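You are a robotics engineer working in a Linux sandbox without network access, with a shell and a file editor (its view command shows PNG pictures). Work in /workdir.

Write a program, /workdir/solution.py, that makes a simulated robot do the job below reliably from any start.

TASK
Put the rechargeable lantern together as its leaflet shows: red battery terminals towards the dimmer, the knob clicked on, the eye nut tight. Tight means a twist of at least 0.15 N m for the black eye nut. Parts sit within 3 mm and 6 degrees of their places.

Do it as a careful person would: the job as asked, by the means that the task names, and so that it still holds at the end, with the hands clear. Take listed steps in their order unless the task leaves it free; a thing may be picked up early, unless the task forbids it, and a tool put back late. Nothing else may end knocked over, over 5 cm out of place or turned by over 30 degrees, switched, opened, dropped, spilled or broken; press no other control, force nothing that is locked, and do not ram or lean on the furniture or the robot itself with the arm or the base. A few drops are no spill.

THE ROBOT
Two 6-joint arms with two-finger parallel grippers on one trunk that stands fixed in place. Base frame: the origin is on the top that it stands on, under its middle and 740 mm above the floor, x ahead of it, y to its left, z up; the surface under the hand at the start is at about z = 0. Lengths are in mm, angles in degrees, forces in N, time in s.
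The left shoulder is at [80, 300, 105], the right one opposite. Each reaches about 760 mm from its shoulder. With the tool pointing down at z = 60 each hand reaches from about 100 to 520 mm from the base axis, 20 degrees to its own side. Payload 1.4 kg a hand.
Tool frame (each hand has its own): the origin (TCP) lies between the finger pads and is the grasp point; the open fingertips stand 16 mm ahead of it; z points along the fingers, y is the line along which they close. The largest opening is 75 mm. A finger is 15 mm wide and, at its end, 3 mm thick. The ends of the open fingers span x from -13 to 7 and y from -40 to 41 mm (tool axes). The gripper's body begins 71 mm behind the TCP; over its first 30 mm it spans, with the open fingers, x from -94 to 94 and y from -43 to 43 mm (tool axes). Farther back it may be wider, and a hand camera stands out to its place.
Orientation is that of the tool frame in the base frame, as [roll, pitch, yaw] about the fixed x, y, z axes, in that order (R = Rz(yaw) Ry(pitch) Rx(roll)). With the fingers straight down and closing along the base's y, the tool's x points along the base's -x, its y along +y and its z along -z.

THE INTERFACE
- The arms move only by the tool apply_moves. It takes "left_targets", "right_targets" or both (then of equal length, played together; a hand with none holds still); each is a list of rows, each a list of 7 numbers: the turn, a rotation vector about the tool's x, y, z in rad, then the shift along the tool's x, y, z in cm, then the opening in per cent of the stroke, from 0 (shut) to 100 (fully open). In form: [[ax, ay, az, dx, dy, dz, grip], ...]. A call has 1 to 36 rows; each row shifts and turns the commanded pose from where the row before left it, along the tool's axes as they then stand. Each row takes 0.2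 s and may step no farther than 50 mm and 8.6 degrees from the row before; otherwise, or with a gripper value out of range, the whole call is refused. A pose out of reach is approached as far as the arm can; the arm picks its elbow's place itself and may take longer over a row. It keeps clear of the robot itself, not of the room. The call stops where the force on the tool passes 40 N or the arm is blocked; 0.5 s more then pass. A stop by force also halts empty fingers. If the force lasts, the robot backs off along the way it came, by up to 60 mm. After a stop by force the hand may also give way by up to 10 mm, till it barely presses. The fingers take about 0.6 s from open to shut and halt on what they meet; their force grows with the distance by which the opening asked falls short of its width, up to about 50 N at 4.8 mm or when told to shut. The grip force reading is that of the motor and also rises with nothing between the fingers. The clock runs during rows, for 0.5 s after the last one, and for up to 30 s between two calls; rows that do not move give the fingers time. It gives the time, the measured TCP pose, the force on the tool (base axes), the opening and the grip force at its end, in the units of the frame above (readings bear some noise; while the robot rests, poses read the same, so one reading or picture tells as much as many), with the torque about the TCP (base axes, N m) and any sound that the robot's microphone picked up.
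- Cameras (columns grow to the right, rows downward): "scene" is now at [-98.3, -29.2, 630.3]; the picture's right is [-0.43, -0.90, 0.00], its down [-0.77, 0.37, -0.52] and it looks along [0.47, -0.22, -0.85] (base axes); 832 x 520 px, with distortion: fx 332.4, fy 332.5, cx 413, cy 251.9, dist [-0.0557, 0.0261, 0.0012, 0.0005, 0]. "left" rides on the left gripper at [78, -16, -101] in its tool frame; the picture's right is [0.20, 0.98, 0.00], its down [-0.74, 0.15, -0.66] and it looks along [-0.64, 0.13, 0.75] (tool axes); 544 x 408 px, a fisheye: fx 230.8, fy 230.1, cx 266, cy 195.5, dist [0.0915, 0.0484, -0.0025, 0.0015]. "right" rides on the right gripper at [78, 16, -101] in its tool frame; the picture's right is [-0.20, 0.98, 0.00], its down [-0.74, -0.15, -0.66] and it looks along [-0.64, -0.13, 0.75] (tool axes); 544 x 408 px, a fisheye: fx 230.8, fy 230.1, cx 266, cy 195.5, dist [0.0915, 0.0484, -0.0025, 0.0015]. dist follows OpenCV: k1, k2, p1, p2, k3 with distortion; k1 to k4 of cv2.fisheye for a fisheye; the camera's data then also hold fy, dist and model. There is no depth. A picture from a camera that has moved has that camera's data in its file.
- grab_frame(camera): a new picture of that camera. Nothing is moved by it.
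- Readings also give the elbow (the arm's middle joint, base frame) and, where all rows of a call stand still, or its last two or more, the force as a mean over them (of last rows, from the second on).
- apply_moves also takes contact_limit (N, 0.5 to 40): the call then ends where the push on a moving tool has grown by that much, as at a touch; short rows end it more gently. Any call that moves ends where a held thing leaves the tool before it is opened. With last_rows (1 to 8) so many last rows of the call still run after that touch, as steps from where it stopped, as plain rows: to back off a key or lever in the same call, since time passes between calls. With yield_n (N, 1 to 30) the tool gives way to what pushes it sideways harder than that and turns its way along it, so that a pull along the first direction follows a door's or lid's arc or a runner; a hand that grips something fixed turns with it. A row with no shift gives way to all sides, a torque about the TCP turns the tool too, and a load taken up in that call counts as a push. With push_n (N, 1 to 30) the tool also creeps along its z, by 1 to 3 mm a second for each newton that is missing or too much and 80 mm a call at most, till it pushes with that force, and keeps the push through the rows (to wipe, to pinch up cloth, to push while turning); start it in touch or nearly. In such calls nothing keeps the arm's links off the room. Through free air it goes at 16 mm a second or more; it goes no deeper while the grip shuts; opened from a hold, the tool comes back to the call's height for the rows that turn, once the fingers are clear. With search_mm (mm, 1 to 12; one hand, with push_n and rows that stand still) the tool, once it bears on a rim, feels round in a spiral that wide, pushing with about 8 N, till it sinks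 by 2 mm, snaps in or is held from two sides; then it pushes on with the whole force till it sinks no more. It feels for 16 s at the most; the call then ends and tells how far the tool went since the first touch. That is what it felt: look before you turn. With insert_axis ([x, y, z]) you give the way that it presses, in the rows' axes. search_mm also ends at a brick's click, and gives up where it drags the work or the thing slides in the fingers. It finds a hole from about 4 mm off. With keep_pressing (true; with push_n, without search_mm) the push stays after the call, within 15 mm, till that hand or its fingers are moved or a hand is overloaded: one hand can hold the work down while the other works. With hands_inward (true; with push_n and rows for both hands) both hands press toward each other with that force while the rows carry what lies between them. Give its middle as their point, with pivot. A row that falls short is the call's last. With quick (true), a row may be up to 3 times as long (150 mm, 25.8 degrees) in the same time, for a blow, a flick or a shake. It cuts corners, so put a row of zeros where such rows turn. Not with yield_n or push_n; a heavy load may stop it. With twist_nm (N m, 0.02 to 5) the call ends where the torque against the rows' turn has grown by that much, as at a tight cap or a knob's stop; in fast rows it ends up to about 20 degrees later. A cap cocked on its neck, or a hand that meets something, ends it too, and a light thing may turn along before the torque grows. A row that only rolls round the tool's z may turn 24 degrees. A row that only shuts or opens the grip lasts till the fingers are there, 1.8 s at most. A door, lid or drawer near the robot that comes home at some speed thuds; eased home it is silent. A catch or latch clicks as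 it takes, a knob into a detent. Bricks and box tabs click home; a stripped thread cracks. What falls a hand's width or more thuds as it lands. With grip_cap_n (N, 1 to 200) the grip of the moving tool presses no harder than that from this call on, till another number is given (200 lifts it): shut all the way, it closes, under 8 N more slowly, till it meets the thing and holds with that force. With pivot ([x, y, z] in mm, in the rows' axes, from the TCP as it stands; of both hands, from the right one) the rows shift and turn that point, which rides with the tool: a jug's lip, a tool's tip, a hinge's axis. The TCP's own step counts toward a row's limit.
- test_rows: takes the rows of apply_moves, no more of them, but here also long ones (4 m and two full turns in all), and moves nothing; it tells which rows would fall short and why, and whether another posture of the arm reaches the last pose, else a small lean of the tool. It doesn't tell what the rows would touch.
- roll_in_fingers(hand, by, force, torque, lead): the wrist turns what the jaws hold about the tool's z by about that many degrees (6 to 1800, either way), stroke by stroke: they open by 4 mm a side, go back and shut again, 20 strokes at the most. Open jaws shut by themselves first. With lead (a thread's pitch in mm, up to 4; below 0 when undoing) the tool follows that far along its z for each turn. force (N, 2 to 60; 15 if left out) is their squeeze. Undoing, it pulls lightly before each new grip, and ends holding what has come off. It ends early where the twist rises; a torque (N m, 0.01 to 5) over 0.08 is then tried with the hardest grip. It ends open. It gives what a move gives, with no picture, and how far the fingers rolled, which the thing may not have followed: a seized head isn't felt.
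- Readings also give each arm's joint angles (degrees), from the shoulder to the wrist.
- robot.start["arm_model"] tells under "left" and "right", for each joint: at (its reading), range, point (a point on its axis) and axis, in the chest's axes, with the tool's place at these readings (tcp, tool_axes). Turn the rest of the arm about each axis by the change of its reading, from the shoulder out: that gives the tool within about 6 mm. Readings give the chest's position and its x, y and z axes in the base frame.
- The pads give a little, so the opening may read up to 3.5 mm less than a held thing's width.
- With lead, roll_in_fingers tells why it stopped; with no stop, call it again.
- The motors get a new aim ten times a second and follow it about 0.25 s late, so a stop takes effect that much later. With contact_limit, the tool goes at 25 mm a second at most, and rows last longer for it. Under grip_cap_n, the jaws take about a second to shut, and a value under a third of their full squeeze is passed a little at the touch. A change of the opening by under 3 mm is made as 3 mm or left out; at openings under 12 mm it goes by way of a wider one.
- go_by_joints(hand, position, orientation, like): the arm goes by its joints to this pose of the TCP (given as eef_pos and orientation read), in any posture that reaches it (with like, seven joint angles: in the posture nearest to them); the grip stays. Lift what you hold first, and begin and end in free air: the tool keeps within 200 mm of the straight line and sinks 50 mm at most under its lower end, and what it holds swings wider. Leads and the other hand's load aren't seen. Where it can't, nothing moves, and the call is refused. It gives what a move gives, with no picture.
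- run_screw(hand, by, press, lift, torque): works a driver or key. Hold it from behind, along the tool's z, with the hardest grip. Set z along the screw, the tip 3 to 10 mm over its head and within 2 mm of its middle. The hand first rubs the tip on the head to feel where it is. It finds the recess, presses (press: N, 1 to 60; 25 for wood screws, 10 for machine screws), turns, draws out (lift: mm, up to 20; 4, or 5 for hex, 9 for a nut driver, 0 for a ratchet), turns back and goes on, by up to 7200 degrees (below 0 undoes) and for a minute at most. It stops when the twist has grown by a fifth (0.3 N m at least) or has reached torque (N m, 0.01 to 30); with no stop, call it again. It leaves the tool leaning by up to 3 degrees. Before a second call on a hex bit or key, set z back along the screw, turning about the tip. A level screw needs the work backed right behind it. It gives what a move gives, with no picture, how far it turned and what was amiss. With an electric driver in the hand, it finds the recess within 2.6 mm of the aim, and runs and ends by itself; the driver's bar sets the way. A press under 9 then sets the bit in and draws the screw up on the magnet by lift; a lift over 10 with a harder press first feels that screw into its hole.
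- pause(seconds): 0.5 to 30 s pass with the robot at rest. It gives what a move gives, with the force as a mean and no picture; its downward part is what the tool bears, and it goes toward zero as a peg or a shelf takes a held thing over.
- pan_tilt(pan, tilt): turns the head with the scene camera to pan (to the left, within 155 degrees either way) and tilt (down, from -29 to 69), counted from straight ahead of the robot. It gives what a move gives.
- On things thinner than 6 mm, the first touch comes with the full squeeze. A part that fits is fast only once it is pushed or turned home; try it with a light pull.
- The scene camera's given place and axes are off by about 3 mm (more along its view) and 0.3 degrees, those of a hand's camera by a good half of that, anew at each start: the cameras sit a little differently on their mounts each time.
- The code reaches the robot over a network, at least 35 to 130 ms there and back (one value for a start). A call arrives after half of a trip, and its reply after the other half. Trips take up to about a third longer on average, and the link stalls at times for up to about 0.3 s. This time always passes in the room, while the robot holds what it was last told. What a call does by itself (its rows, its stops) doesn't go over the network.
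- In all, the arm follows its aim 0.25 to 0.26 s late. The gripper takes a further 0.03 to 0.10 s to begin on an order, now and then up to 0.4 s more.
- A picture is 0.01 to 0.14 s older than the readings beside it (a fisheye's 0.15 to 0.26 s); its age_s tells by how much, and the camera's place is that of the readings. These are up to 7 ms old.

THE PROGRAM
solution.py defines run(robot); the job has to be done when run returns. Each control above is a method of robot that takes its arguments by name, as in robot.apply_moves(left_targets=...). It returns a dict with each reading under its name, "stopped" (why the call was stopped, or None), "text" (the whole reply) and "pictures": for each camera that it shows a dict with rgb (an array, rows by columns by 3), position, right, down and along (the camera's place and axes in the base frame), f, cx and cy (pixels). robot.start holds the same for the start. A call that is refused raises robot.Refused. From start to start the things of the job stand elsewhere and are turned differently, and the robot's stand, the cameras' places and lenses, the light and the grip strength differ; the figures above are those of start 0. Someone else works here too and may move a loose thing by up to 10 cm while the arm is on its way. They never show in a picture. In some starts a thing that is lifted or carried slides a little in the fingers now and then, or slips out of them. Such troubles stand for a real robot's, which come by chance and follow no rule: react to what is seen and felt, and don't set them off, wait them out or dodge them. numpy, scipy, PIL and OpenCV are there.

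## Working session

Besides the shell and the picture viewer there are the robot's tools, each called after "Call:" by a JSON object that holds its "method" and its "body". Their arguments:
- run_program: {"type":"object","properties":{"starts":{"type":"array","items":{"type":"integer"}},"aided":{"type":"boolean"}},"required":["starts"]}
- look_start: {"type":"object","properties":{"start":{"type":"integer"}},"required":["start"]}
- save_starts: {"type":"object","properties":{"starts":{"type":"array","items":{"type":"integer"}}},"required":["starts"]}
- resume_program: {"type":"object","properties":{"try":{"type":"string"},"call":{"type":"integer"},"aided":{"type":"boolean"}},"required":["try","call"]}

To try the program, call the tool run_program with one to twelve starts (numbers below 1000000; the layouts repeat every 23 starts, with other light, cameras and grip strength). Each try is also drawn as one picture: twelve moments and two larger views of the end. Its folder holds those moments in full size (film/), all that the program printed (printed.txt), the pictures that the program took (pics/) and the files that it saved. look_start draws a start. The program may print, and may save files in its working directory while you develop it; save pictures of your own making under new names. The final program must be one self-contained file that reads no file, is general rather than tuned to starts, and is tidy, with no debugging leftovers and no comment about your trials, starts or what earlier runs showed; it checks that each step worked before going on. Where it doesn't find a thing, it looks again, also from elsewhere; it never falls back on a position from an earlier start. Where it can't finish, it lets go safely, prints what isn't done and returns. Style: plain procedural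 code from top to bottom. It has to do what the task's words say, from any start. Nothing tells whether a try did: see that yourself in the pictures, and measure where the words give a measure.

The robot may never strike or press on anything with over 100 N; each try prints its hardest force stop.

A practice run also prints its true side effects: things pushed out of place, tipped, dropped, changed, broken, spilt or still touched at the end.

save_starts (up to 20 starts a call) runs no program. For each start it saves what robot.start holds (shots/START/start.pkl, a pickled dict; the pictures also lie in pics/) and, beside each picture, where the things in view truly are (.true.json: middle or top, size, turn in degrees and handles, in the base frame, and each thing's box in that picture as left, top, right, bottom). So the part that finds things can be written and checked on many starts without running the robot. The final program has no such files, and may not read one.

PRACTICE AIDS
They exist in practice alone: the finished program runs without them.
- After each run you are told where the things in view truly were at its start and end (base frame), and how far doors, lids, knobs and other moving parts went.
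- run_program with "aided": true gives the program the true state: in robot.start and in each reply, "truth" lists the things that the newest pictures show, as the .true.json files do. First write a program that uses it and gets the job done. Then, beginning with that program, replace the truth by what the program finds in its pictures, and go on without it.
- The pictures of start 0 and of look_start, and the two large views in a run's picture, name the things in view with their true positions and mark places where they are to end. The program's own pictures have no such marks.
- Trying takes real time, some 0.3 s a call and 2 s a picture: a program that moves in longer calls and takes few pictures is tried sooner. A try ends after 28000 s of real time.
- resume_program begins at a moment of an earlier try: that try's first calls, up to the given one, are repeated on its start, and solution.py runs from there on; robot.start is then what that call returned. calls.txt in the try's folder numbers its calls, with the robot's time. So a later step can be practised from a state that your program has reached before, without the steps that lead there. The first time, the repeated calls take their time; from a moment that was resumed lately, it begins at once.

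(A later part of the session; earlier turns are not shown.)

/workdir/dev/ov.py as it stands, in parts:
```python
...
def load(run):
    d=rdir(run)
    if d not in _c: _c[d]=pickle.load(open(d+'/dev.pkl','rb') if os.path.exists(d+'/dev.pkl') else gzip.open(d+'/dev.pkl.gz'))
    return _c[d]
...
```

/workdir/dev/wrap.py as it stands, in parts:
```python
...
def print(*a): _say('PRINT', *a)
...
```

View /tmp/m.png

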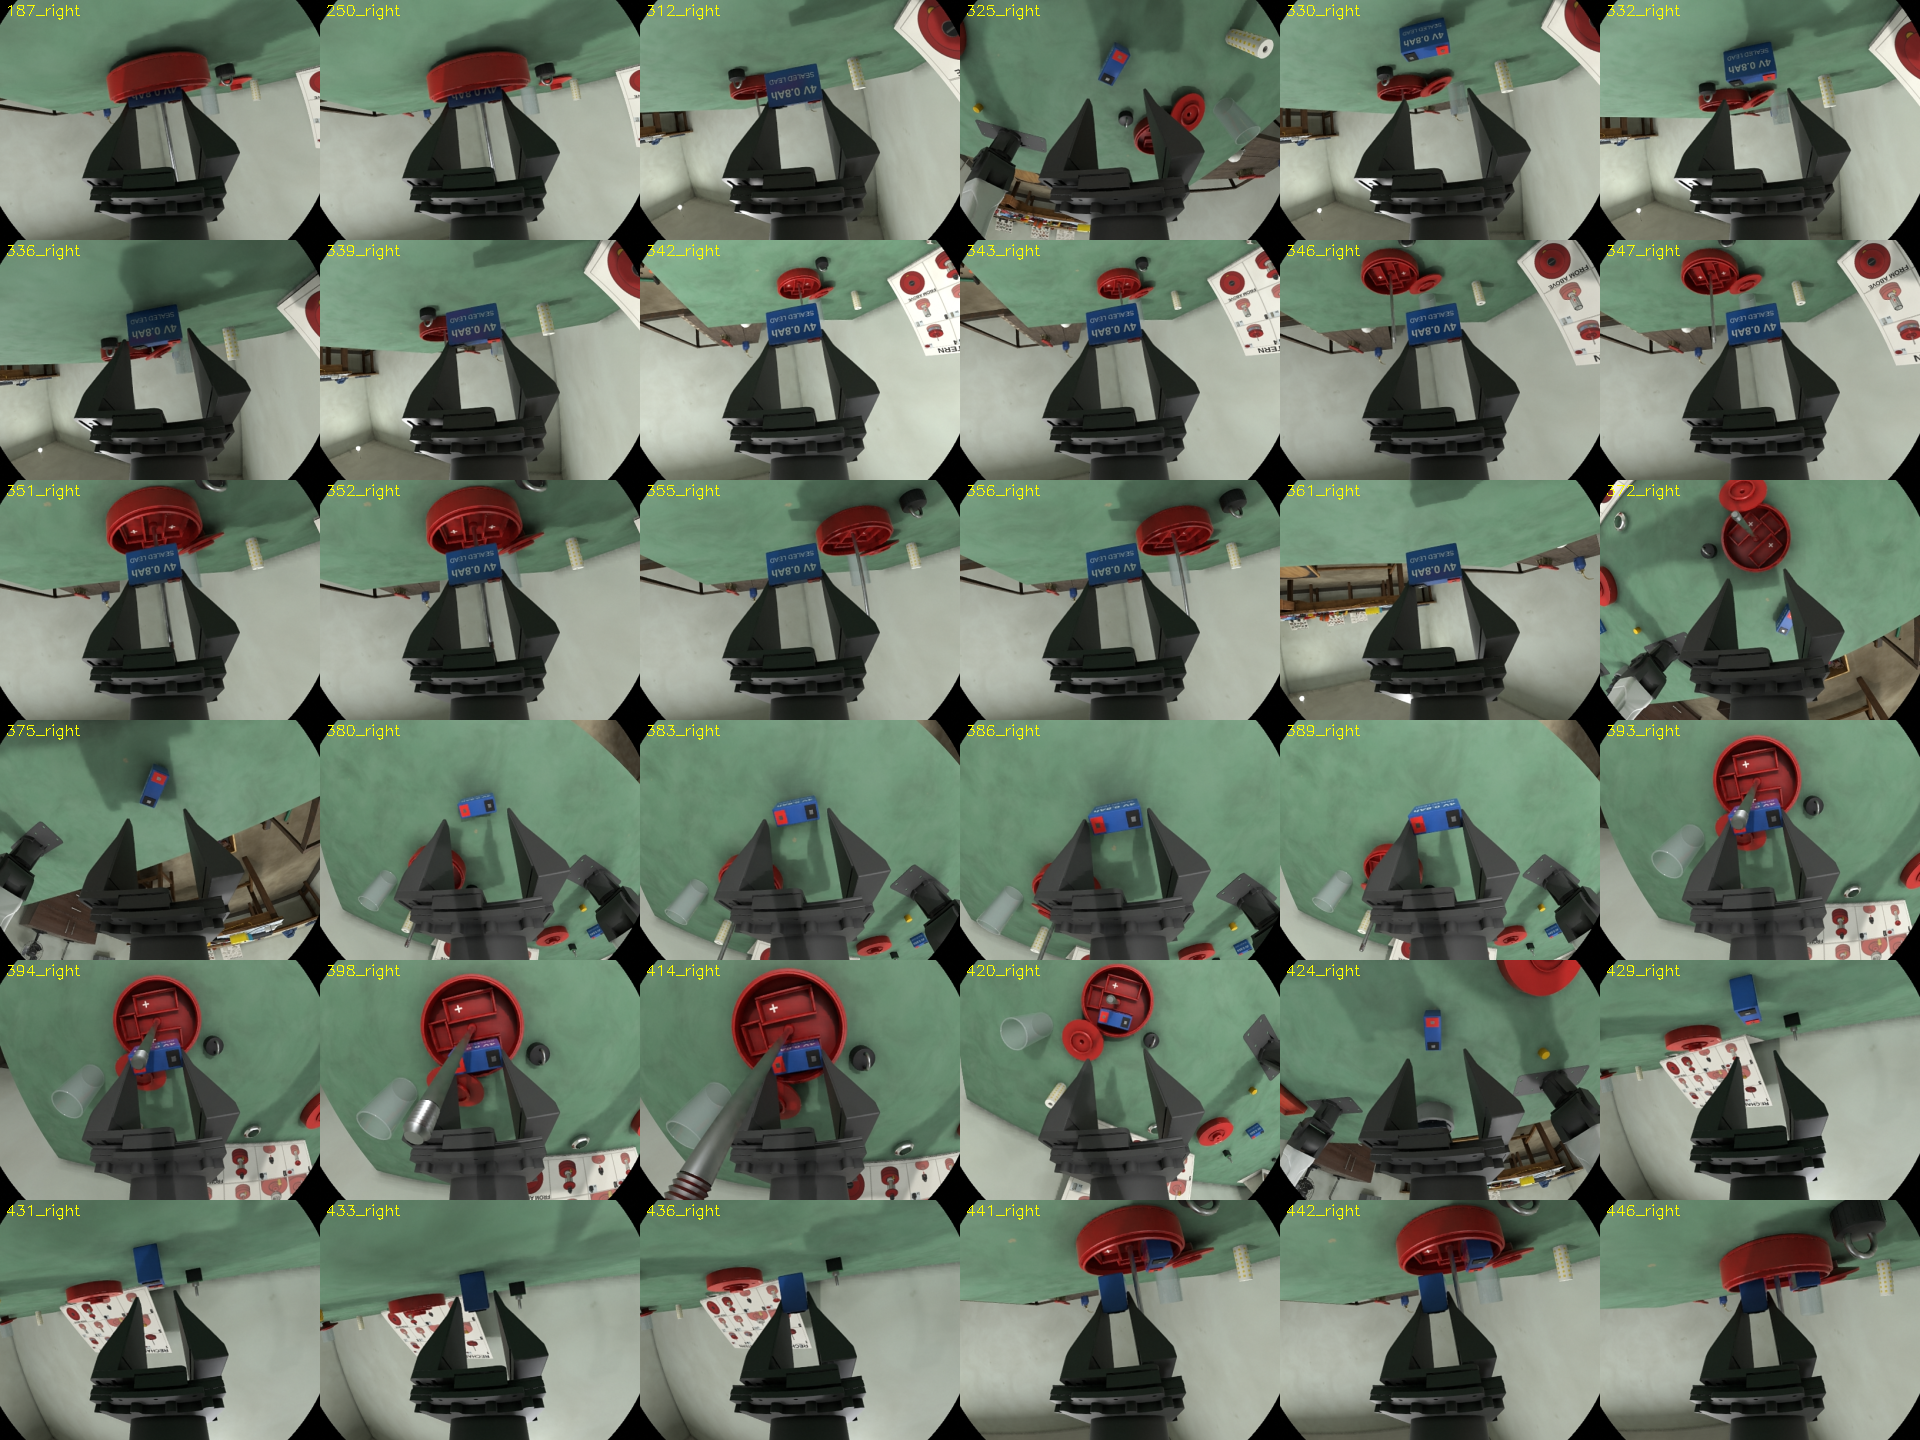

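```bash
cd /workdir/dev; sed -n 48,240p src/85_handle.py; cd /workdir/runs/036_start284; python3 - <<'E'
import cv2,numpy as np,json
ims=[]
for n in (118,123,187,250):
    im=cv2.imread(f'pics/{n}_right.png')[0:260,100:460]; ims.append(cv2.resize(im,None,fx=2.6,fy=2.6,interpolation=cv2.INTER_CUBIC))
    j=json.load(open(f'pics/{n}_right.json')); print(n,j['position'],j['along'],j['right'])
cv2.imwrite('/tmp/m.png',np.vstack([np.hstack(ims[:2]),np.hstack(ims[2:])]))
E
```

```text
def check_hold(hand, name):
    """Measures how a part lies in the fingers, where it may have slid down or turned; returns the picture's view."""
    if lost_hold(hand):
        raise Trouble(f"the {name} slipped out of the fingers")
    view = hand_view(hand, picture(hand))
    doubt(name, [.2, .2, .3, .3, .3, .3])
    before, pose, tool = covariance.copy(), located(name), true_tool(hand)
    pad = tool @ shift(*PAD) @ turn(Y, np.degrees(np.arctan2(-tool[Z, X], -tool[Z, Z])))
    slides = [pad @ shift(z=z) @ turn(Y, lean) @ inv(pad) @ pose for z, lean in grid([0, 4, 9, -3], [0, -5, 5])]
    spins = [pose @ turn(Z, degrees) for degrees in (-12, -6, 6, 12) if KIND[name] in ("dimmer", "deck")]
    swings = [pad @ shift(z=z) @ turn(Y, lean) @ inv(pad) @ pose for z, lean in grid([0, 8], range(-40, 41, 10))]
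    best, chosen = .4, (before, None)
    for guesses, slide, lean, cost in (([pose], 0, 0, 0), (slides + spins, 4.5, 3, .15), (swings, 6, 20, .3)):
        if best < .9 - cost:
            steps = twist(1e-3 * np.diag([slide / 8, slide / 40, slide, slide / 8, lean, slide / 8]))
            play_room = untwist(inv(pose) @ pad @ steps @ inv(pad) @ pose) / 1e-3
            covariance[np.ix_(SLOTS[name], SLOTS[name])] += play_room.T @ play_room + np.diag([0, 0, 0, 0, 0, slide ** 2])
            for guess in guesses:
                result = fit(view, name, inv(view["pose"]) @ guess, 6 if slide else 4)
                if merit(result) - cost > best and altitude(name, view["pose"] @ result["local"]) > -4:
                    best, chosen = merit(result) - cost, (covariance.copy(), result)
    covariance[:] = chosen[0]
    if chosen[1]:
        accept(view, chosen[1])
    return view


def seat_tool(hand, name, degrees):
    """The tool's pose that puts a held part in its seat, turned by so much."""
    place = located("base") @ SEAT[name]
    if name == "knob":
        place = located("deck") @ inv(SEAT["deck"]) @ SEAT[name]
    if name == "deck":
        place = place @ turn(Z, np.degrees(things["dimmer"]["pose"][X, 3] / -SEAT["dimmer"][Y, 3]))
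    return place @ turn(Z, degrees) @ inv(held_pose(hand, name))


def lookout(hand, name, above, tried):
    """A posture near a pose of the tool, if it can be with the load over the rod's top, from which the base shows."""
    rim = moved(turn(Z, np.arange(0, 360, 20)), np.array([[RADIUS["base"], 0, 22.]]))[:, 0]
    marks = np.r_[rim, grid([0], [0], range(70, 160, 15))]
    higher = max(0, ROD_TOP + 5 - SEAT[name][Z, 3] - LEAD_IN[name])
    steps = grid([0, -50, 50, -100, 100], [0, -50, 50, -100, 100], np.unique([0, higher]))
    tools = shift(*steps.T) @ above
    joints = arm_joints(hand, tools)
    near = clearance(hand, joints, arms[hand]["gap"], obstacles(), load_balls(name, held_pose(hand, name)))[0]
    rating = np.array([min(shown_share(hand, tool, "base", marks), .75) for tool in tools])
    rating -= norm(steps - [0, 0, higher], axis=1) / 1000
    for earlier in tried:
        rating -= .4 * ramp(abs(joints - earlier).max(1), 15, 0)
    rating[1:] -= 9 * ((joint_room(joints - offsets(hand)) < 2) | (near < min(8, near[0])))[1:]
    return joints[rating.argmax()]


def approach_seat(hand, name):
    """Carries a part to above its seat, looking at the base on the way; returns the turn that suits the arm best."""
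    tried = []
    for _ in range(4):
        base, turns = located("base"), np.array(SYMMETRY[KIND[name]])
        ratings = rate_seating(hand, name, base, turn(Z, turns) @ inv(held_pose(hand, name)), arms[hand]["gap"], 2.5)
        if not np.isfinite(ratings.max()):
            raise Trouble(f"the {name} cannot be seated as it is held")
        degrees = turns[ratings.argmax()] + NUT_STROKE / 2 * (name == "nut")
        tried.append(lookout(hand, name, shift(z=LEAD_IN[name]) @ seat_tool(hand, name, degrees), tried))
        travel(hand, tried[-1])
        check_hold(hand, name)
        if look(hand, "base") and things["base"]["turn known"] and norm(untwist(inv(base) @ located("base"))) < 10:
            above = shift(z=LEAD_IN[name]) @ seat_tool(hand, name, degrees)
            travel(hand, arm_joints(hand, above), LEAD_IN[name] - LET_GO[name])
            return degrees
    raise Trouble("the base does not show")


def height_over(hand, tool):
    return true_tool(hand)[Z, 3] - tool[Z, 3]


def sink(hand, tool, height, step=8, slack=2.4):
    """Lowers the hand to a height over a pose in short steps; returns whether nothing held it up."""
    aim = height_over(hand, tool)
    while aim > height:
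        aim = max(height, aim - step)
        glide(hand, shift(z=aim) @ tool, 4, free=False)
        if height_over(hand, tool) > aim + slack:
            return False
    return True


def feel_in(hand, name, tool, rim, sideways, swing):
    """Taps on a rim, ever wider round, until the part goes past it; returns the pose that it went in on, or None."""
    for _ in range(12):
        if sink(hand, tool, rim + 4, slack=5):
            break
    centre, touches, level, drift = held_pose(hand, name), [], rim, np.zeros(2)
    for tap in range(25):
        step = tap ** .5 * np.array([sideways * np.cos(2.4 * tap), sideways * np.sin(2.4 * tap), 0, 0, 0, swing * np.sin(1.9 * tap)])
        wanted = tool @ centre @ twist(step) @ inv(centre)
        trial = shift(*-drift) @ wanted
        if len(reachable(hand, arm_joints(hand, shift(z=[level + 4, level - 10]) @ trial))) < 2:
            continue
        if tap:
            glide(hand, shift(z=level + 4) @ trial, 6, free=False)
        glide(hand, shift(z=level - 6) @ trial, 4, free=False)
        if height_over(hand, tool) < level - 1.5:
            glide(hand, shift(z=level - 10) @ trial, 4, free=False)
            if height_over(hand, tool) < max(rim, level - 1) - min(5, rim / 2):
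                return trial
        touches.append(height_over(hand, tool))
        level = np.median(touches)
        if tap > 3 and level > rim + 4.5:
            break
        drift = (drift + .35 * ((true_tool(hand) - wanted) @ centre)[:2, 3]).clip(-2, 2)
    return None


def rub(hand, radius):
    """Circles with a light push, so that a part that hangs on an edge drops in."""
    angle = np.linspace(0, 4 * np.pi, 25)
    out = radius * np.sin(angle / 4)
    press_along(hand, arm_joints(hand, shift(out * np.cos(angle), out * np.sin(angle)) @ true_tool(hand)), 4)


def clicked():
    return "snap" in link["heard"]


def press_home(hand, most):
    """Presses down ever harder, up to so many newtons or until something clicks."""
    start = true_tool(hand)
    for newtons in range(5, most + 1, 4):
        if not clicked():
            press_along(hand, arm_joints(hand, shift(z=[min(0, height_over(hand, start))] * 2) @ start), newtons)
    relax(hand)


def line_up(hand, name, degrees):
    """Holds a part just over the first rim on its way; returns the tool's pose at the seat."""
    foot, rim = held_pose(hand, name)[:3, 3], RIMS[KIND[name]][0][0]
    settle(hand, shift(z=rim + 6) @ seat_tool(hand, name, degrees), 2, foot)
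    refine(check_hold(hand, name), "base")
    tool = seat_tool(hand, name, degrees)
    settle(hand, shift(z=rim + 4) @ tool, .8, foot)
    return tool


def push_in(hand, name, tool):
    """Takes a part past its rims and presses it home; returns whether it got past them."""
    link["heard"] = ""
    for rim in RIMS[KIND[name]]:
        tool = feel_in(hand, name, tool, *rim)
        if tool is None:
            return False
    if LET_GO[name]:
        for more in (0, 2, 4, 6):
            if height_over(hand, tool) < LET_GO[name] - 1:
                glide(hand, shift(z=LET_GO[name] + more) @ tool, free=False)
        return True
    for _ in range(12):
        if sink(hand, tool, -2.5, slack=4) or height_over(hand, tool) < 5:
            break
        rub(hand, 1.5)
    if KIND[name] in PUSH:
        press_home(hand, PUSH[KIND[name]])
    elif height_over(hand, tool) > 1.5:
        rub(hand, 1.5)
    relax(hand)
    return True


def seat(hand, name):
    """Lowers a held part into its seat; returns the pose that it has there on the base."""
    degrees = approach_seat(hand, name)
    if name == "nut":
        sink(hand, line_up(hand, name, degrees), 3, 2.5)
        rub(hand, 2.5)
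        turn_nut(hand, inv(held_pose(hand, name)), [])
        return shift(z=THREAD_USED) @ SEAT[name]
    for _ in range(3):
        if push_in(hand, name, line_up(hand, name, degrees)):
            refine(check_hold(hand, name), "base")
            error = untwist(inv(located("base") @ SEAT[name] @ turn(Z, degrees)) @ located(name))
            if clicked() or error[Z] < LET_GO[name] + 4 + RADIUS[name] / 20 and norm(error[3:5]) < 12:
                return SEAT[name] @ turn(Z, degrees)
        lift(hand, max(0, RIMS[KIND[name]][0][0] + 6 + SEAT[name][Z, 3] - located(name)[Z, 3]), free=False)
        doubt("base", NUDGE)
    arms[hand]["barred"].append(true_joints(hand))
    raise Trouble(f"the {name} does not go into its seat")


def press_knob():
    """Presses on the knob's top with the shut fingertips."""
118 [66.9, -347.7, 203.5] [0.3622, -0.9317, -0.0258] [0.9047, 0.3447, 0.2505]
123 [18.5, -449.6, 60.8] [0.3717, -0.9282, -0.0172] [0.8992, 0.3553, 0.2555]
187 [13.8, -450.0, 52.6] [0.395, -0.9187, 0.0006] [0.8881, 0.382, 0.2555]
250 [14.8, -450.5, 53.1] [0.3935, -0.9194, -0.0061] [0.8863, 0.3775, 0.2682]
```

View /tmp/m.png

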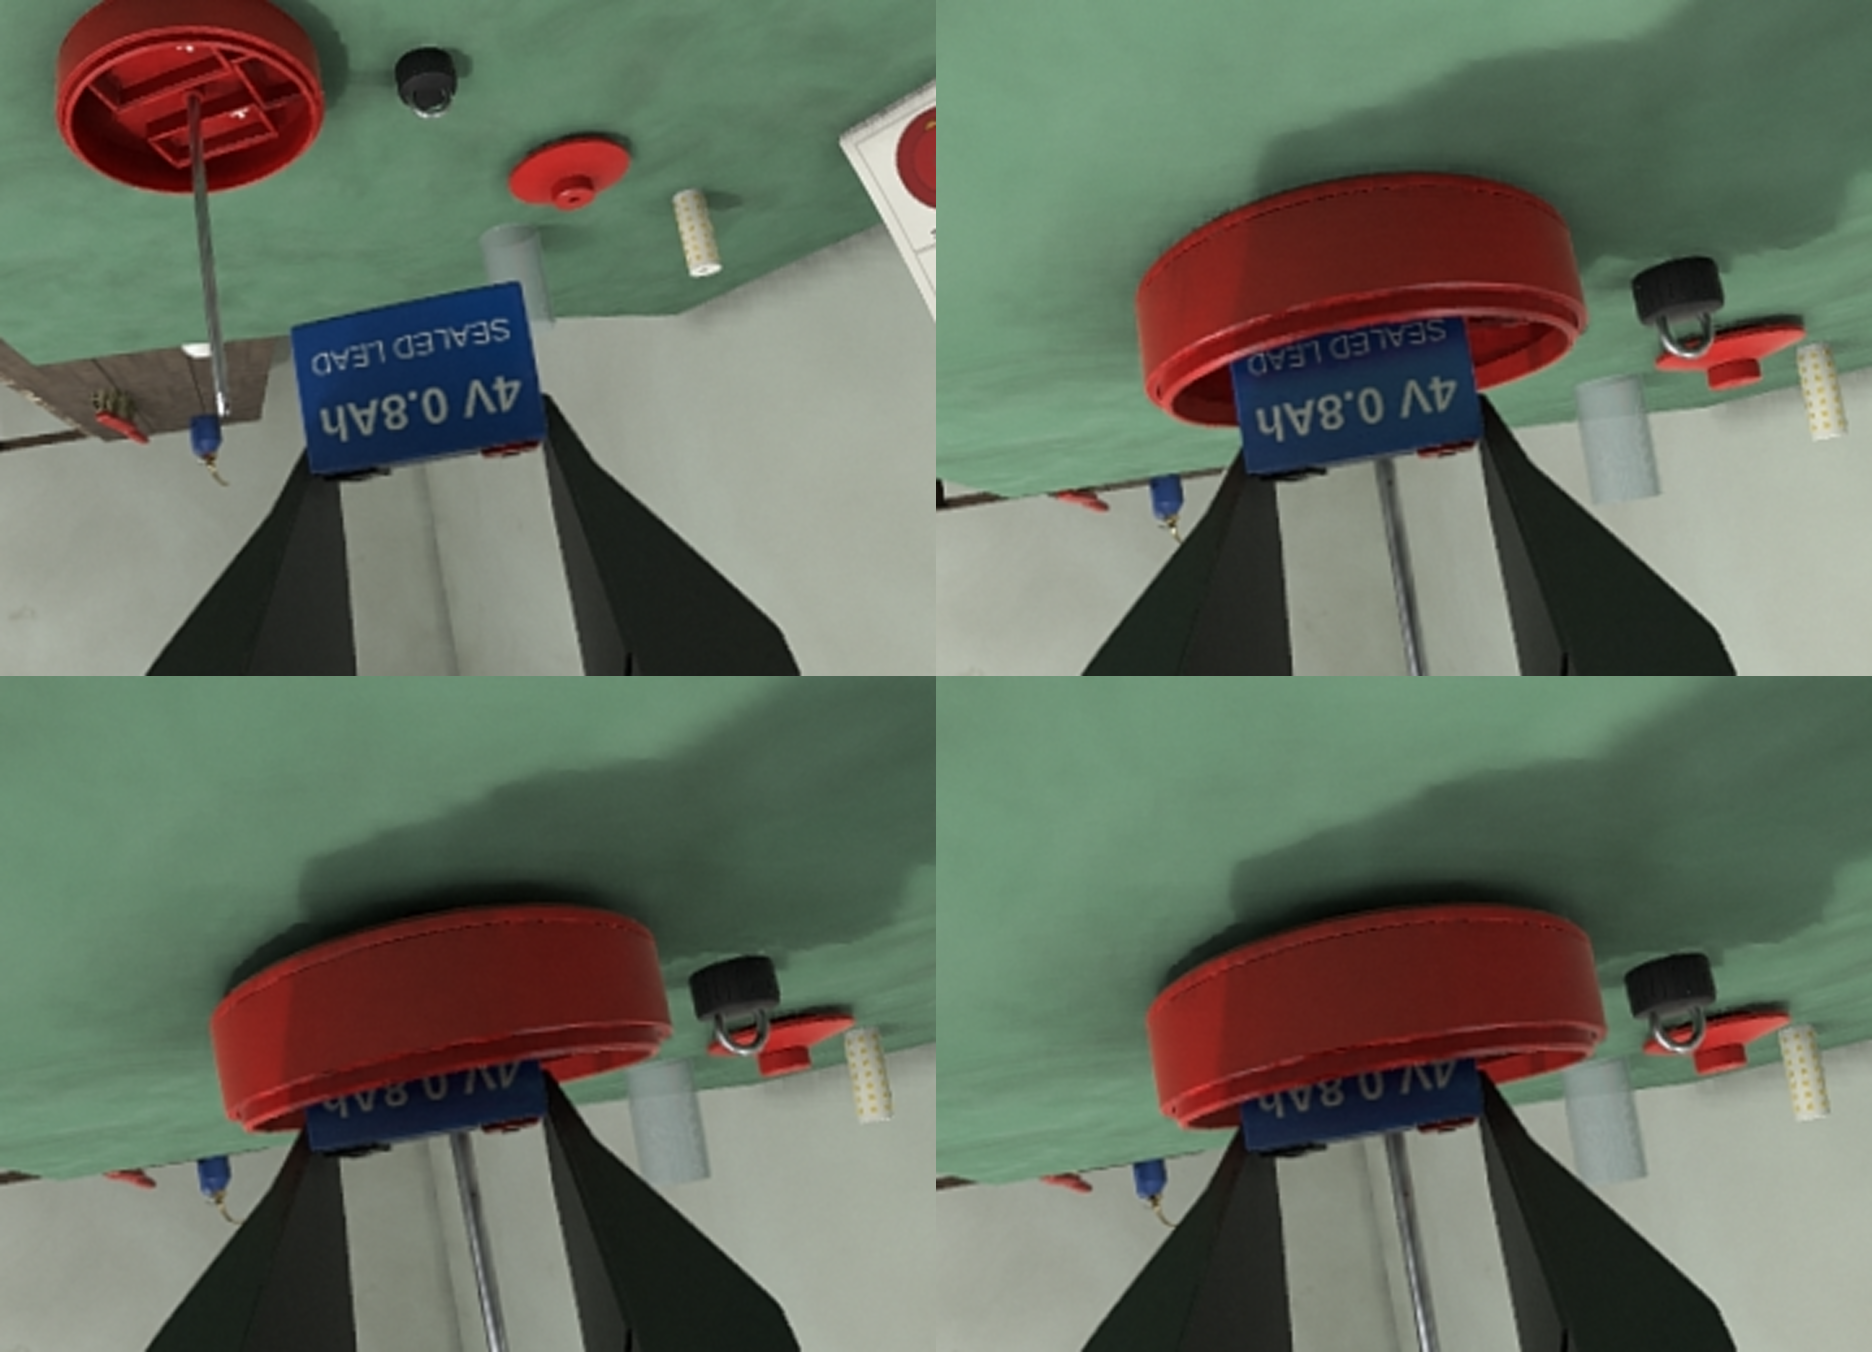

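```bash
cd /workdir/dev; cat src/70_motion.py; sed -n 1,110p src/90_run.py
```

```text
# ---------------------------------------------------------------- moving the arms

STIFFNESS = np.array([80., 80, 80, 10, 10, 10])  # N m per radian
FRICTION = np.array([.4, .64, .5, .38, .42, .35])  # degrees by which a joint trails its command

link = {"heard": ""}  # the robot, its last reply, and the sounds since they were last asked for


def read_pose(reply, hand):
    pose = shift(*reply[hand + "_eef_pos"])
    pose[:3, :3] = Rotation.from_euler("xyz", reply[hand + "_orientation"], degrees=True).as_matrix()
    return pose


def connect(robot):
    link.update(robot=robot, reply=robot.start)
    for hand in HANDS:
        tool, gap = read_pose(robot.start, hand), robot.start[hand + "_finger_gap"]
        joints = read_joints(hand, tool)
        arms[hand].update({"joints": joints, "trail": joints, "command": joints, "gap": gap, "opening": min(100, gap / .75),
                           "lead": np.array([-FRICTION, FRICTION]), "calibrated": False, "in step": True, "barred": [],
                           "mount": inv(tool) @ camera_pose(robot.start["pictures"][hand])})
        doubt(hand, np.r_[np.repeat([0, POSTURE_SPREAD], 6), CAMERA_SPREAD, FOOTING_SPREAD, FOOTING_SPREAD, 0])
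        doubt_offsets(hand)
        align_camera(hand, robot.start["pictures"][hand])


def ask(control, **arguments):
    try:
        return getattr(link["robot"], control)(**arguments)
    except link["robot"].Refused as refusal:
        raise Trouble(f"the robot refused {control}: {refusal}")


def call(control, **arguments):
    reply = link["reply"] = ask(control, **arguments)
    for hand in HANDS:
        note_joints(hand, read_pose(reply, hand))
        arms[hand]["gap"] = reply[hand + "_finger_gap"]
    link["heard"] += str(reply.get("heard") or "")
    return reply


def picture(camera):
    return ask("grab_frame", camera=camera)["pictures"][camera]


def rows_through(hand, joints):
    poses = tool_pose(hand, joints)
    steps = untwist(inv(poses[:-1]) @ poses[1:])
    rows = np.c_[np.radians(steps[:, 3:]), steps[:, :3] / 10, np.full(len(steps), arms[hand]["opening"])]
    return {hand + "_targets": rows.tolist()}


def falls_short(hand, joints, reply):
    """Whether the robot says that a row is out of its reach; the first such posture is barred from now on."""
    row = re.search(r"(?:out of reach|would fall short).*?row (\d+)", reply["text"])
    if row:
        arms[hand]["barred"].append(joints[int(row[1])] + offsets(hand))
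    return bool(row)


def passable(hand, path):
    """Asks the robot whether the arm can go through these true joint angles."""
    joints = path[np.int32(np.linspace(0, len(path) - 1, 36))] - offsets(hand)
    joints = np.r_[[arms[hand]["command"]], joints.clip(JOINT_LOW + .2, JOINT_HIGH - .2)]
    return not falls_short(hand, joints, ask("test_rows", **rows_through(hand, joints)))


def play(hand, joints, **options):
    """Commands these joint angles row by row; returns whether the robot went through them all."""
    arm, path = arms[hand], [arms[hand]["command"]]
    for after in np.clip(joints, JOINT_LOW + .2, JOINT_HIGH - .2):
        step = untwist(inv(tool_pose(hand, path[-1])) @ tool_pose(hand, after))
        pieces = 1 + int(max(norm(step[:3]) / 40, norm(step[3:]) / 7))
        path += list(np.linspace(path[-1], after, pieces + 1)[1:])
    for first in range(0, len(path) - 1, 36):
        chunk = np.array(path[first:first + 37])
        for row in chunk:
            arm["trail"] = np.clip(arm["trail"], row - arm["lead"][1] - .4, row - arm["lead"][0] + .4)
        reply = call("apply_moves", **rows_through(hand, chunk), **options)
        if falls_short(hand, chunk, reply) or reply["stopped"]:
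            for side in HANDS:
                lead = 0 if reply["stopped"] else arms[side]["lead"].mean(0)
                arms[side].update({"command": read_joints(side, read_pose(reply, side)) + lead, "in step": False})
            if not reply["stopped"]:
                fall_in(hand)
            elif "left the tool" not in reply["stopped"]:
                arm["barred"].append(true_joints(hand))
            return False
        arm["command"] = chunk[-1]
    return True


def fall_in(hand):
    """Tells the robot outright which pose an arm is to hold, since a call that ended early leaves that unsure."""
    pose = shift(*-footing(hand)) @ tool_pose(hand, arms[hand]["command"])
    angles = Rotation.from_matrix(pose[:3, :3]).as_euler("xyz", degrees=True)
    with contextlib.suppress(Trouble):
        reply = call("go_by_joints", hand=hand, position=pose[:3, 3].tolist(), orientation=angles.tolist(),
                     like=link["reply"][hand + "_joint angles"])
        arms[hand]["in step"] = not reply["stopped"]


def set_gap(hand, gap, **options):
    arms[hand]["opening"] = float(np.clip(gap / .75, 0, 100))
    play(hand, [arms[hand]["command"]] * (7 if options else 2), **options)


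def follow(hand, path, free=True):
    """Takes the arm through true joint angles, leading each joint by its friction, which free moves measure."""
    arm, commands = arms[hand], []
    start = at = arm["joints"]
    lead, way = arm["command"] - at, np.zeros(6)
    for goal in np.array(path) - offsets(hand):
        moving = abs(goal - at) > .025
        way, at = np.where(moving, np.sign(goal - at), way), np.where(moving, goal, at)
        lead = np.where(way == 0, lead, np.where(way > 0, arm["lead"][1], arm["lead"][0]))
        commands.append(at + lead)
    if not play(hand, commands + commands[-1:]):
        raise Trouble(f"the {hand} hand was stopped: {link['reply']['stopped'] or 'out of reach'}")
    if free:
        arm["in step"] &= abs(at - arm["joints"]).max() < 2.5
        missed = ((at - arm["joints"]) * abs(way)).clip(-1, 1)
        shared = np.where(abs(at - start) > 3, 1, .35)
        arm["lead"] += missed * [np.where(way < 0, .9, shared), np.where(way > 0, .9, shared)]
        width = np.clip(arm["lead"][1] - arm["lead"][0], FRICTION, 4 * FRICTION)
        arm["lead"] = arm["lead"].mean(0).clip(-2.5, 2.5) + np.array([-width, width]) / 2


def eased(count):
    share = np.arange(1, count + 1) / count
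    return share * share * (3 - 2 * share)


def travel(hand, goal, descent=0):
    """Takes the arm to a posture from which the tool can then go straight down by so much."""
    onward = arm_joints(hand, shift(z=np.linspace(0, -descent, 2 + int(descent / 3))) @ tool_pose(hand, goal))
    if not arms[hand]["in step"]:
        fall_in(hand)
    for _ in range(3):
        path = joint_path(route(hand, goal), .25)
        if passable(hand, np.r_[path[::4], onward]):
            rows = 4 + len(path) // (13 if parts_on(hand) else 17)
            return follow(hand, path[np.int32(np.round(eased(rows) * (len(path) - 1)))])
        if abs(onward - arms[hand]["barred"][-1]).max(1).min() < 2:
            break
    raise Trouble(f"the {hand} arm would meet the robot")


def line_to(hand, start, goal, step=6):
    """The joint angles along a straight line of the tool."""
    way = untwist(inv(start) @ goal)
    shares = eased(1 + int(1.5 * max(norm(way[:3]), 3 * norm(way[3:])) / step))
    joints = arm_joints(hand, start @ twist(shares[:, None] * way))
    if joint_room(joints - offsets(hand)).min() < -1.5:
        raise Trouble(f"the {hand} hand cannot reach that far")
    return joints


def glide(hand, goal, step=9, free=True):
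    follow(hand, line_to(hand, true_tool(hand), goal, step), free)


def reachable(hand, path):
    """As much of a path as the arm can follow."""
    return path[:np.append(joint_room(path - offsets(hand)) > -1.5, False).argmin()]


def lift(hand, height, free=True):
    """Takes the hand straight up by so much, or as far as it reaches."""
    path = reachable(hand, arm_joints(hand, shift(z=height * eased(1 + int(height / 6))) @ true_tool(hand)))
    if len(path):
        follow(hand, path, free)


def settle(hand, goal, within, point=(0, 0, 10)):
    """Brings a point of the tool to within so much of where it has to be."""
    for moves in range(4):
        error = untwist(inv(goal @ shift(*point)) @ true_tool(hand) @ shift(*point))
        if norm(error[:3]) < within and norm(error[3:]) < .25 + within / 2:
            return
        if moves > 1 and norm(error[:3]) > 8 or moves and "leant on" in link["reply"]["text"]:
            arms[hand]["barred"].append(true_joints(hand))
            raise Trouble(f"something is in the {hand} hand's way")
        glide(hand, goal)


def strain(hand, joints, newtons):
    """How far the commands must run ahead of these postures for the pads to press straight down."""
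    heights = (tool_pose(hand, joints[..., None, :] + np.r_[np.zeros((1, 6)), 1e-3 * np.eye(6)]) @ shift(*PAD))[..., Z, 3]
    return -newtons * np.degrees(np.degrees(heights[..., 1:] - heights[..., :1])) / STIFFNESS


def press_along(hand, path, newtons, **options):
    """Takes the arm through true joint angles while it presses down; returns whether it went all the way."""
    way, lead = (np.gradient(path, axis=0) / .1).clip(-1, 1), arms[hand]["lead"]
    commands = path - offsets(hand) + lead.mean(0) + way * (lead[1] - lead[0]) / 2 + strain(hand, path, newtons)
    return play(hand, commands, **options)


def relax(hand):
    play(hand, np.linspace(arms[hand]["command"], arms[hand]["joints"] + arms[hand]["lead"].mean(0), 4)[1:])
# ---------------------------------------------------------------- the job

relays = []  # the parts that were set down on the way to their seats
redone = []  # the parts that were taken off their seats again


def nearest_hand(name):
    """The hand that is at work right over a part, or else the one that reaches it best."""
    def remoteness(hand):
        over = norm((true_tool(hand) - located(name))[:2, 3]) < 60
        return reach_error(hand, located(name)[:3, 3], 0) - arms[hand]["calibrated"] * (900 if over else 150)

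    return min(HANDS, key=remoteness)


def loose_parts():
    return [name for name in list(PARTS)[1:] if name not in parts_on("base")]


def locate(name):
    """Makes sure of a part's pose with a hand's camera, searching the table anew if it is not where it was."""
    for searches in range(5):
        if searches or name not in things:
            survey(loose_parts() + ["base"] * (not parts_on("base")))
        if name in fallen and name not in things:
            assume_on_table(name, located("base") @ SEAT[name], 30, 1)
        if name in things:
            hand = nearest_hand(name)
            park(other_hand(hand))
            if name not in fallen and examine(hand, name):
                return
            if name != "base" and things[name]["seen by"]:
                fallen.add(name)
            if name in fallen and search(hand, name) and (name in fallen or things[name]["on"] or examine(hand, name)):
                return
            mistakes.append((KIND[name], located(name)))
        if searches and name != "base":
            fallen.add(name)
    raise Stuck(f"the {name} does not show")


def take(name, plan):
    """Picks a part up as planned; returns False if the plan has to be made anew."""
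    hand, grip, _ = plan
    park(other_hand(hand))
    if arms[hand]["calibrated"]:
        return pick(hand, name, grip)
    if name in fallen or not examine(hand, name):
        calibrate(hand)
    return False


def place_base():
    """Moves the base to where all its seats are in easy reach; returns whether it stands there."""
    locate("base")
    plan = plan_base() if relays.count("base") < 3 and "column" not in parts_on("base") else None
    if plan and take("base", plan):
        put_down(plan[0], "base", plan[2])
        relays.append("base")
    return plan is None


def mount(hand, name):
    """Seats a held part and lets go."""
    pose = seat(hand, name)
    let_go(hand)
    assume(name, "base", pose, SEATED_SPREAD)
    doubt("base", NUDGE)
    lift(hand, LEAD_IN[name] - LET_GO[name])


def check_seat(name):
    """Looks whether a part sits right, with the hand that is next to it."""
    hand = min(HANDS, key=lambda hand: norm(true_tool(hand)[:3, 3] - middle(name)))
    visit(hand, middle(name), [], -15)
    if not (look(hand, name) or redone.count(name) < 2 and search(hand, name)):
        print(f"The {name} went down into its seat, but does not show there plainly.")
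    if name not in parts_on("base"):
        redone.append(name)
        raise Trouble(f"the {name} does not sit right")


def place_part(name):
    """Makes the next move with a part; returns whether it is now in its seat and fast."""
    if not things["base"]["turn known"]:
        locate("base")
    if name not in parts_on("base"):
        if best_seating(name) < EASY / 2 and not place_base():
            return False
        locate(name)
    if name not in parts_on("base"):
        hand, _, goal = plan = plan_righting(name) if name in fallen else plan_part(name, 10 + 14 * relays.count(name))
        if not take(name, plan):
            return False
        if goal is not None:
            put_down(hand, name, plan_rest(hand, name) if name in fallen else goal)
            relays.append(name)
            return False
        mount(hand, name)
    check_seat(name)
    if name == "knob" and not clicked():
        press_knob()
    if name == "nut":
        tighten()
    return True


def recover():
    """After a mishap: lifts the hands clear, and sets down what they still hold."""
    for hand in HANDS:
```

```bash
cd /workdir/dev; cp /workdir/solution.py /workdir/dev/final_036.py; cat wrap.py; cat build.py; cat lg mis; cat ov.py | head -60
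```

```text
# ======== development only
import gzip as _gz, pickle as _pk, time as _tm, traceback as _tb, copy as _cp, os as _os, glob as _gl
np.set_printoptions(precision=2, suppress=True, linewidth=170)
_G = globals(); _D = {'n': 0, 'depth': 0, 't0': _tm.time()}; _CALLS = []; _SNAPS = []
_LOG = open('log.txt', 'w')
_print = print
def print(*a): _say('PRINT', *a)
def _say(*a):
    _LOG.write(f"[{_D['n']:4d}] " + ' ' * _D['depth'] + ' '.join(str(x) for x in a) + '\n'); _LOG.flush()
_STATE = ('arms', 'things', 'room', 'table_shades', 'mistakes', 'covariance', 'relays', 'redone', 'fallen')
def _state():
    seen = room.pop('seen', None); s = _cp.deepcopy({k: _G[k] for k in _STATE})
    if seen is not None: room['seen'] = s['room']['seen'] = seen
    return s
def _restore(s):
    for k in s:
        if isinstance(_G[k], (dict, set)): _G[k].clear(); _G[k].update(s[k])
        else: _G[k][:] = s[k]
class _Proxy:
    def __init__(s, r): s._r = r; s.start = r.start; s.Refused = r.Refused
    def __getattr__(s, k):
        def f(**kw):
            if _D['n'] > _D.get('max', 2300) or _tm.time() - _D['t0'] > _D.get('tmax', 9000): raise RuntimeError('dev limit')
            pre = _state() if k == 'grab_frame' else None
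            r = getattr(s._r, k)(**kw); _D['n'] += 1
            c = {a: b for a, b in r.items() if a != 'pictures'}
            if pre: c['pic'] = {a: b for a, b in r['pictures'][kw['camera']].items() if a != 'rgb'}; c['state'] = pre
            _CALLS.append((_D['n'], k, kw, c))
            if r.get('truth'): _D['truth'] = r['truth']
            for l in r.get('text', '').split('\n'):
                if ':' not in l[:45] or 'sound' in l or 'heard' in l or ('stop' in l and 'so far' not in l) or 'reach' in l:
                    if 'joints allow' in l or 'every row is in reach' in l: continue
                    if k != 'grab_frame' and l.strip(): _say('!!', l[:230])
            return r
        return f
def _short(x):
    if isinstance(x, dict) and 'rgb' in x: return x['camera']
    if isinstance(x, dict) and 'quality' in x: return f"q{x['quality']:.2f} s{x['surprise']:.0f}"
    if isinstance(x, np.ndarray) and x.shape == (4, 4): return f"<{x[0,3]:.1f},{x[1,3]:.1f},{x[2,3]:.1f},{heading(x):.0f}>"
    if isinstance(x, np.ndarray): return str(x.round().astype(int).tolist()) if x.size < 8 else '..'
    if isinstance(x, (list, tuple)): return '(' + ','.join(_short(y) for y in x[:6]) + ')'
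    if isinstance(x, (float, np.floating)): return f'{x:.1f}'
    return str(x)[:60]
def _trace(name, enter=True, after=None):
    f = _G[name]
    def g(*a, **k):
        head = name + _short(a) + (str(k) if k else '')
        if enter: _say(head, f"t={_tm.process_time():.0f}"); _D['depth'] += 1
        try: r = f(*a, **k)
        except Trouble as e: _say('TROUBLE in', name, e); raise
        finally: _D['depth'] -= enter
        extra = after(r, *a, **k) if after else ''
        if extra is not None and (not enter or r is not None or extra): _say(*([] if enter else [head]), '->', _short(r), extra)
        return r
    _G[name] = g
def _sd(n): return np.sqrt(np.diag(covariance)[SLOTS[n]])
def _thing(r, v, n, *a, **k): return f"{_D.pop('fit', '')} {untwist(things[n]['pose'])[:3] if things[n]['on'] else _short(things[n]['pose'])}" + (f" tilt {np.degrees(things[n]['pose'][:2, 2])}" if things[n]['on'] == 'base' else '')
def _fit(r, v, n, *a):
    if len(_D.get('fit', '')) > 100: return
    _D['fit'] = _D.get('fit', '') + ' ' + _short(r) + (f" d{r['change'][SLOTS[n]]}" if r and things[n]['on'] else '')
def _match(r, v, *a):
    if v['camera'] != 'scene': _D['fit'] = f'm{r[0]:.2f}'
def _err(r, h, T, *a, **k): return f'err {(true_tool(h) - T)[:3, 3]} {untwist(inv(T) @ true_tool(h))[3:]}'
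for _n in ('survey', 'park', 'pick', 'approach_seat', 'feel_in', 'seat', 'mount', 'push_in', 'line_up', 'let_go', 'put_down', 'look', 'press_knob', 'tighten', 'recover', 'locate', 'plan_base', 'back_off', 'place_part', 'place_base'):
    if _n in _G: _trace(_n)
_trace('examine', True, lambda r, h, n: f"errors {arms[h]['errors'][:6]} {arms[h]['errors'][12:].round(1)}")
def _tilt(T): return f"{np.degrees(np.arctan2(T[2, 0], -T[2, 2])):.0f}/{np.degrees(np.arcsin(T[2, 1].clip(-1, 1))):.0f}"
def _lean(T): return f"{np.degrees(np.arccos(T[2, 2].clip(-1, 1))):.0f}"
_trace('plan_part', True, lambda r, *a: f"tilt {_tilt(r[1][0])}")
_trace('plan_righting', True, lambda r, n: f"tilt {_tilt(located(n) @ r[1][0])} > {_tilt(r[2] @ r[1][0])} lean {_lean(located(n))} > {_lean(r[2])}")
_trace('plan_rest', True, lambda r, h, n: f"lean {_lean(r)}")
_trace('support', False, lambda r, h, v, n, g: [f"{r:.2f} lean {_lean(located(n))} {_D.pop('fit', '')}"[:60], None][int(r < .45)])
def _tr(n):
    t = [t for t in _D.get('truth', []) if _KN[KIND[n]] in t['name']]
    t = min(t, key=lambda t: norm(np.array(t['centre']) - located(n)[:3, 3]), default=None)
    return f" TRUE {t['centre']} {t['yaw']} {t['tilt']}" if t else ''
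_trace('search', True, lambda r, h, n: f"on {things[n]['on']} fallen {n in fallen} mid {moved(located(n), np.array([[0, 0, HEIGHT[n] / 2]]))[0]} lean {_lean(located(n))}" + _tr(n))
for _n in ('sight', 'refine', 'sits'): _trace(_n, False, _thing)
for _n in ('rub', 'press_home'): _trace(_n, False, lambda r, h, *a: f'z {true_tool(h)[2, 3]:.1f}')
def _held(r, h, n, *a):
    _D.pop('fit', None); t = [t for t in _D.get('truth', []) if _KN[KIND[n]] in t['name']]
    t = min(t, key=lambda t: norm(np.array(t['centre']) - located(n)[:3, 3]), default=None)
    return f"{_D.pop('acc', 'NOFIT')} held {untwist(held_pose(h, n))[:3]} mid {moved(located(n), np.array([[0, 0, HEIGHT[n] / 2]]))[0]} yaw {heading(located(n)):.0f} tilt {np.degrees(np.arccos(located(n)[2, 2])):.1f}" + (f" TRUE {t['centre']} {t['yaw']} {t['tilt']}" if t else '')
_KN = dict(base='base', battery='battery', dimmer='switch', deck='deck', knob='knob', reflector='reflector', column='column', globe='globe', hood='hood', nut='eye nut')
def _acc(r, v, res):
    n = [n for n in things if things[n]['on'] in HANDS]
    _D['acc'] = _short(res) + (f" d{res['change'][SLOTS[n[0]]]}" if n else '')
_trace('accept', False, _acc); _trace('check_hold', False, _held)
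_trace('fit', False, _fit); _trace('match', False, _match)
_trace('glide', False, lambda r, h, T, *a, **k: _err(r, h, T) if k.get('free') is False and not a[:1] == () else None)
_trace('settle', False, _err); _trace('sink', False, lambda r, h, T, *a, **k: f'h {height_over(h, T):.1f}')
_trace('travel', False, lambda r, h, q, *a: f'miss {true_joints(h) - q}')
_trace('set_gap', False, lambda r, h, g, **k: f"gap {arms[h]['gap']} force {link['reply'][h + '_grasp_force']}")
_trace('turn_nut', False, lambda r, h, *a: f'{np.array(r[0])} z {true_tool(h)[2, 3]:.1f} ' + str([(t['centre'], t['yaw'], t['tilt']) for t in _D.get('truth', []) if 'eye nut' in t['name']]))
_persist = persist
def persist(step, *a):
    name = a[0] if a else 'base'
    _SNAPS.append((_D['n'], name, _state())); _persist(step, *a)
    _say('TRUTH', [(t['name'][-9:], t['centre'], t['yaw'], t['tilt'], t['foot_top_z']) for t in _D.get('truth', []) if _KN[KIND[name]] in t['name'] or 'base' in t['name']])
_run = run
def _main(robot): _run(robot)
def run(robot):
    try: _main(_Proxy(robot))
    except Exception as e: _say(_tb.format_exc()); _print('EXC', repr(e))
    _f = _gz.open('dev.pkl.gz', 'wb', 1)
    _pk.dump(dict(calls=_CALLS, snaps=_SNAPS, end=_state(), start={k: v for k, v in robot.start.items() if k != 'pictures'}), _f); _f.close()
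    _print('placed', len(parts_on('base')), 'cpu', round(_tm.process_time()), 'real', round(_tm.time() - _D['t0']))
def _resume(robot, run, n):
    d = _pk.load(_gz.open(f'/workdir/runs/{run}/dev.pkl.gz', 'rb'))
    s = [s[2] for s in d['snaps'] if s[0] == n] or [c[3]['state'] for c in d['calls'] if c[0] == n and 'state' in c[3]]
    _restore(s[0]); link.update(robot=robot, reply=robot.start); _D['n'] = n
import glob,sys
src='\n\n'.join(open(f).read() for f in sorted(glob.glob('/workdir/dev/src/*.py')))
open('/workdir/dev/lan.py','w').write(src)
if len(sys.argv)>1:
    extra=''.join('\n\n'+open('/workdir/dev/'+f).read() for f in sys.argv[1:] if f!='final')
    open('/workdir/solution.py','w').write(src+extra)
#!/bin/bash
# lg run_start [from to] : log without the routine lines
d=$(ls -d /workdir/runs/$(printf %03d $((10#${1%%_*})))_* | head -1); [[ $1 == *_* ]] && d=/workdir/runs/$(printf %03d $((10#${1%%_*})))_start${1#*_}
awk -v a=${2:-0} -v b=${3:-99999} '{n=substr($0,2,4)+0} n>=a && n<=b' $d/log.txt | grep -v -E "${SKIP:-glide|sink|park\(|-> True $|look\(|travel\(.*miss|sight\(.*-> True|set_gap.*force 0|^  File|^ |locate\(|back_off|examine\(|place_part\(|approach_seat\(|seat\(}" | sed 's/-> None//; s/  */ /g; s/ t=[0-9]*$//' | cut -c1-${W:-170}
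#!/bin/bash
# mis RUN: mishaps and true seat errors of each try
for d in /workdir/runs/$(printf %03d $1)_*; do echo "== ${d##*/} layout $(( ${d##*start} % 23 ))"; grep -E "PRINT|!!|Error" $d/log.txt | grep -v "snap\|The lantern is tog\|again: the .* hand was stopped" | cut -c1-${W:-150} | head -${N:-14}; done
python3 /workdir/dev/fin.py $1
from util import *
import sys,copy,os,gzip
STATE=('arms','things','room','table_shades','mistakes','covariance')
def restore(s):
    s=copy.deepcopy(s)
    if 'covariance' in s and len(s['covariance'])<UNKNOWNS:
        keep=np.r_[0:18,21:39,42:UNKNOWNS]; C=np.zeros((UNKNOWNS,UNKNOWNS)); C[np.ix_(keep,keep)]=s['covariance']; s['covariance']=C
        for a in s['arms'].values(): a['errors']=np.r_[a['errors'],0,0,0]; a['command']=a['joints']
    for k in s:
        g=getattr(L,k)
        if isinstance(g,(dict,set)): g.clear(); g.update(s[k])
        else: g[:]=s[k]
    for a in arms.values(): a.setdefault('barred',[]); a.setdefault('in step',True); a.setdefault('trail',a['joints'])
    for t in things.values(): t.setdefault('seen by',HANDS if 'seen' in t else ())
    for k in ('fixed','clutter'):
        if k in room: room[k]=[p if len(p)==10 else solid(p[0],p[1],p[7],*p[2:7],p[8]) for p in room[k]]
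_c={}
def rdir(run):
    if '_' in str(run) and '/' not in str(run): a,b=run.split('_'); return f'/workdir/runs/{int(a):03d}_start{b}'
    return run if '/' in str(run) else sorted(glob.glob(f'/workdir/runs/{int(run):03d}_*'))[0]
def load(run):
    d=rdir(run)
    if d not in _c: _c[d]=pickle.load(open(d+'/dev.pkl','rb') if os.path.exists(d+'/dev.pkl') else gzip.open(d+'/dev.pkl.gz'))
    return _c[d]
def grabs(run): return [c for c in load(run)['calls'] if c[1]=='grab_frame']
def pic(run,n):
    g=grabs(run); k=[c[0] for c in g].index(n); c=g[k]; cam=c[2]['camera']
    fs=sorted((f for f in glob.glob(rdir(run)+'/pics/*.png') if not os.path.basename(f).startswith('000')),key=lambda f:int(os.path.basename(f).split('_')[0]))
    f=fs[k+len(fs)-len(g)]; assert cam in f,(f,cam,len(fs),len(g))
    return cam,{**c[3]['pic'],'rgb':cv2.imread(f)[...,::-1].copy()},c[3]['state']
def view_at(run,n):
    cam,p,s=pic(run,n); restore(s)
    return scene_view(p) if cam=='scene' else hand_view(cam,p)
def edges(im,view,name,k,col=(255,255,0),local=None):
    local=inv(view['pose'])@located(name) if local is None else local
    try: pts=outline(view,shape_of(name),local,neighbours(view,name))[0]
    except Exception as e: return
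    for u,v in (pixels(view,moved(local,pts))+.5)*k: cv2.circle(im,(int(u),int(v)),0 if k<3 else 1,col,-1)
def overlay(view,names=None,k=2,centre=None,size=None,gain=1):
    im=cv2.resize(np.uint8((view['rgb']*float(gain)).clip(0,255)),None,fx=k,fy=k,interpolation=cv2.INTER_CUBIC)
    for n in (things if names is None else names):
        c=moved(inv(view['pose']),middle(n)[None])[0]
        if c[2]>0: edges(im,view,n,k,(0,255,255) if things[n]['on'] in HANDS else (255,255,0))
    if centre is not None:
        u,v=pixels(view,moved(inv(view['pose']),middle(centre)[None]))[0]*k
        im=cv2.getRectSubPix(im,(size*k,size*k),(float(int(u)),float(int(v))))
    return im
def save(ims,cols,f='/workdir/tmp/o.png',labels=None):
    h=max(i.shape[0] for i in ims); w=max(i.shape[1] for i in ims); rows=-(-len(ims)//cols)
    M=np.zeros((h*rows,w*cols,3),np.uint8)
    for j,i in enumerate(ims):
        y,x=j//cols*h,j%cols*w; M[y:y+i.shape[0],x:x+i.shape[1]]=i
        if labels: cv2.putText(M,str(labels[j]),(x+3,y+14),0,.5,(255,255,255),1)
    cv2.imwrite(f,M[...,::-1])
def diag(view,name,k=4,size=120,gain=1.2,refit=5,local=None,centre=None):
    local=inv(view['pose'])@located(name) if local is None else local; r=None
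    if refit:
        r=fit(view,name,local,refit); local=r['local'] if r else local
    im=cv2.resize(np.uint8((view['rgb']*float(gain)).clip(0,255)),None,fx=k,fy=k,interpolation=cv2.INTER_CUBIC)
    pts,out,sides,rim=outline(view,shape_of(name),local,neighbours(view,name))
```

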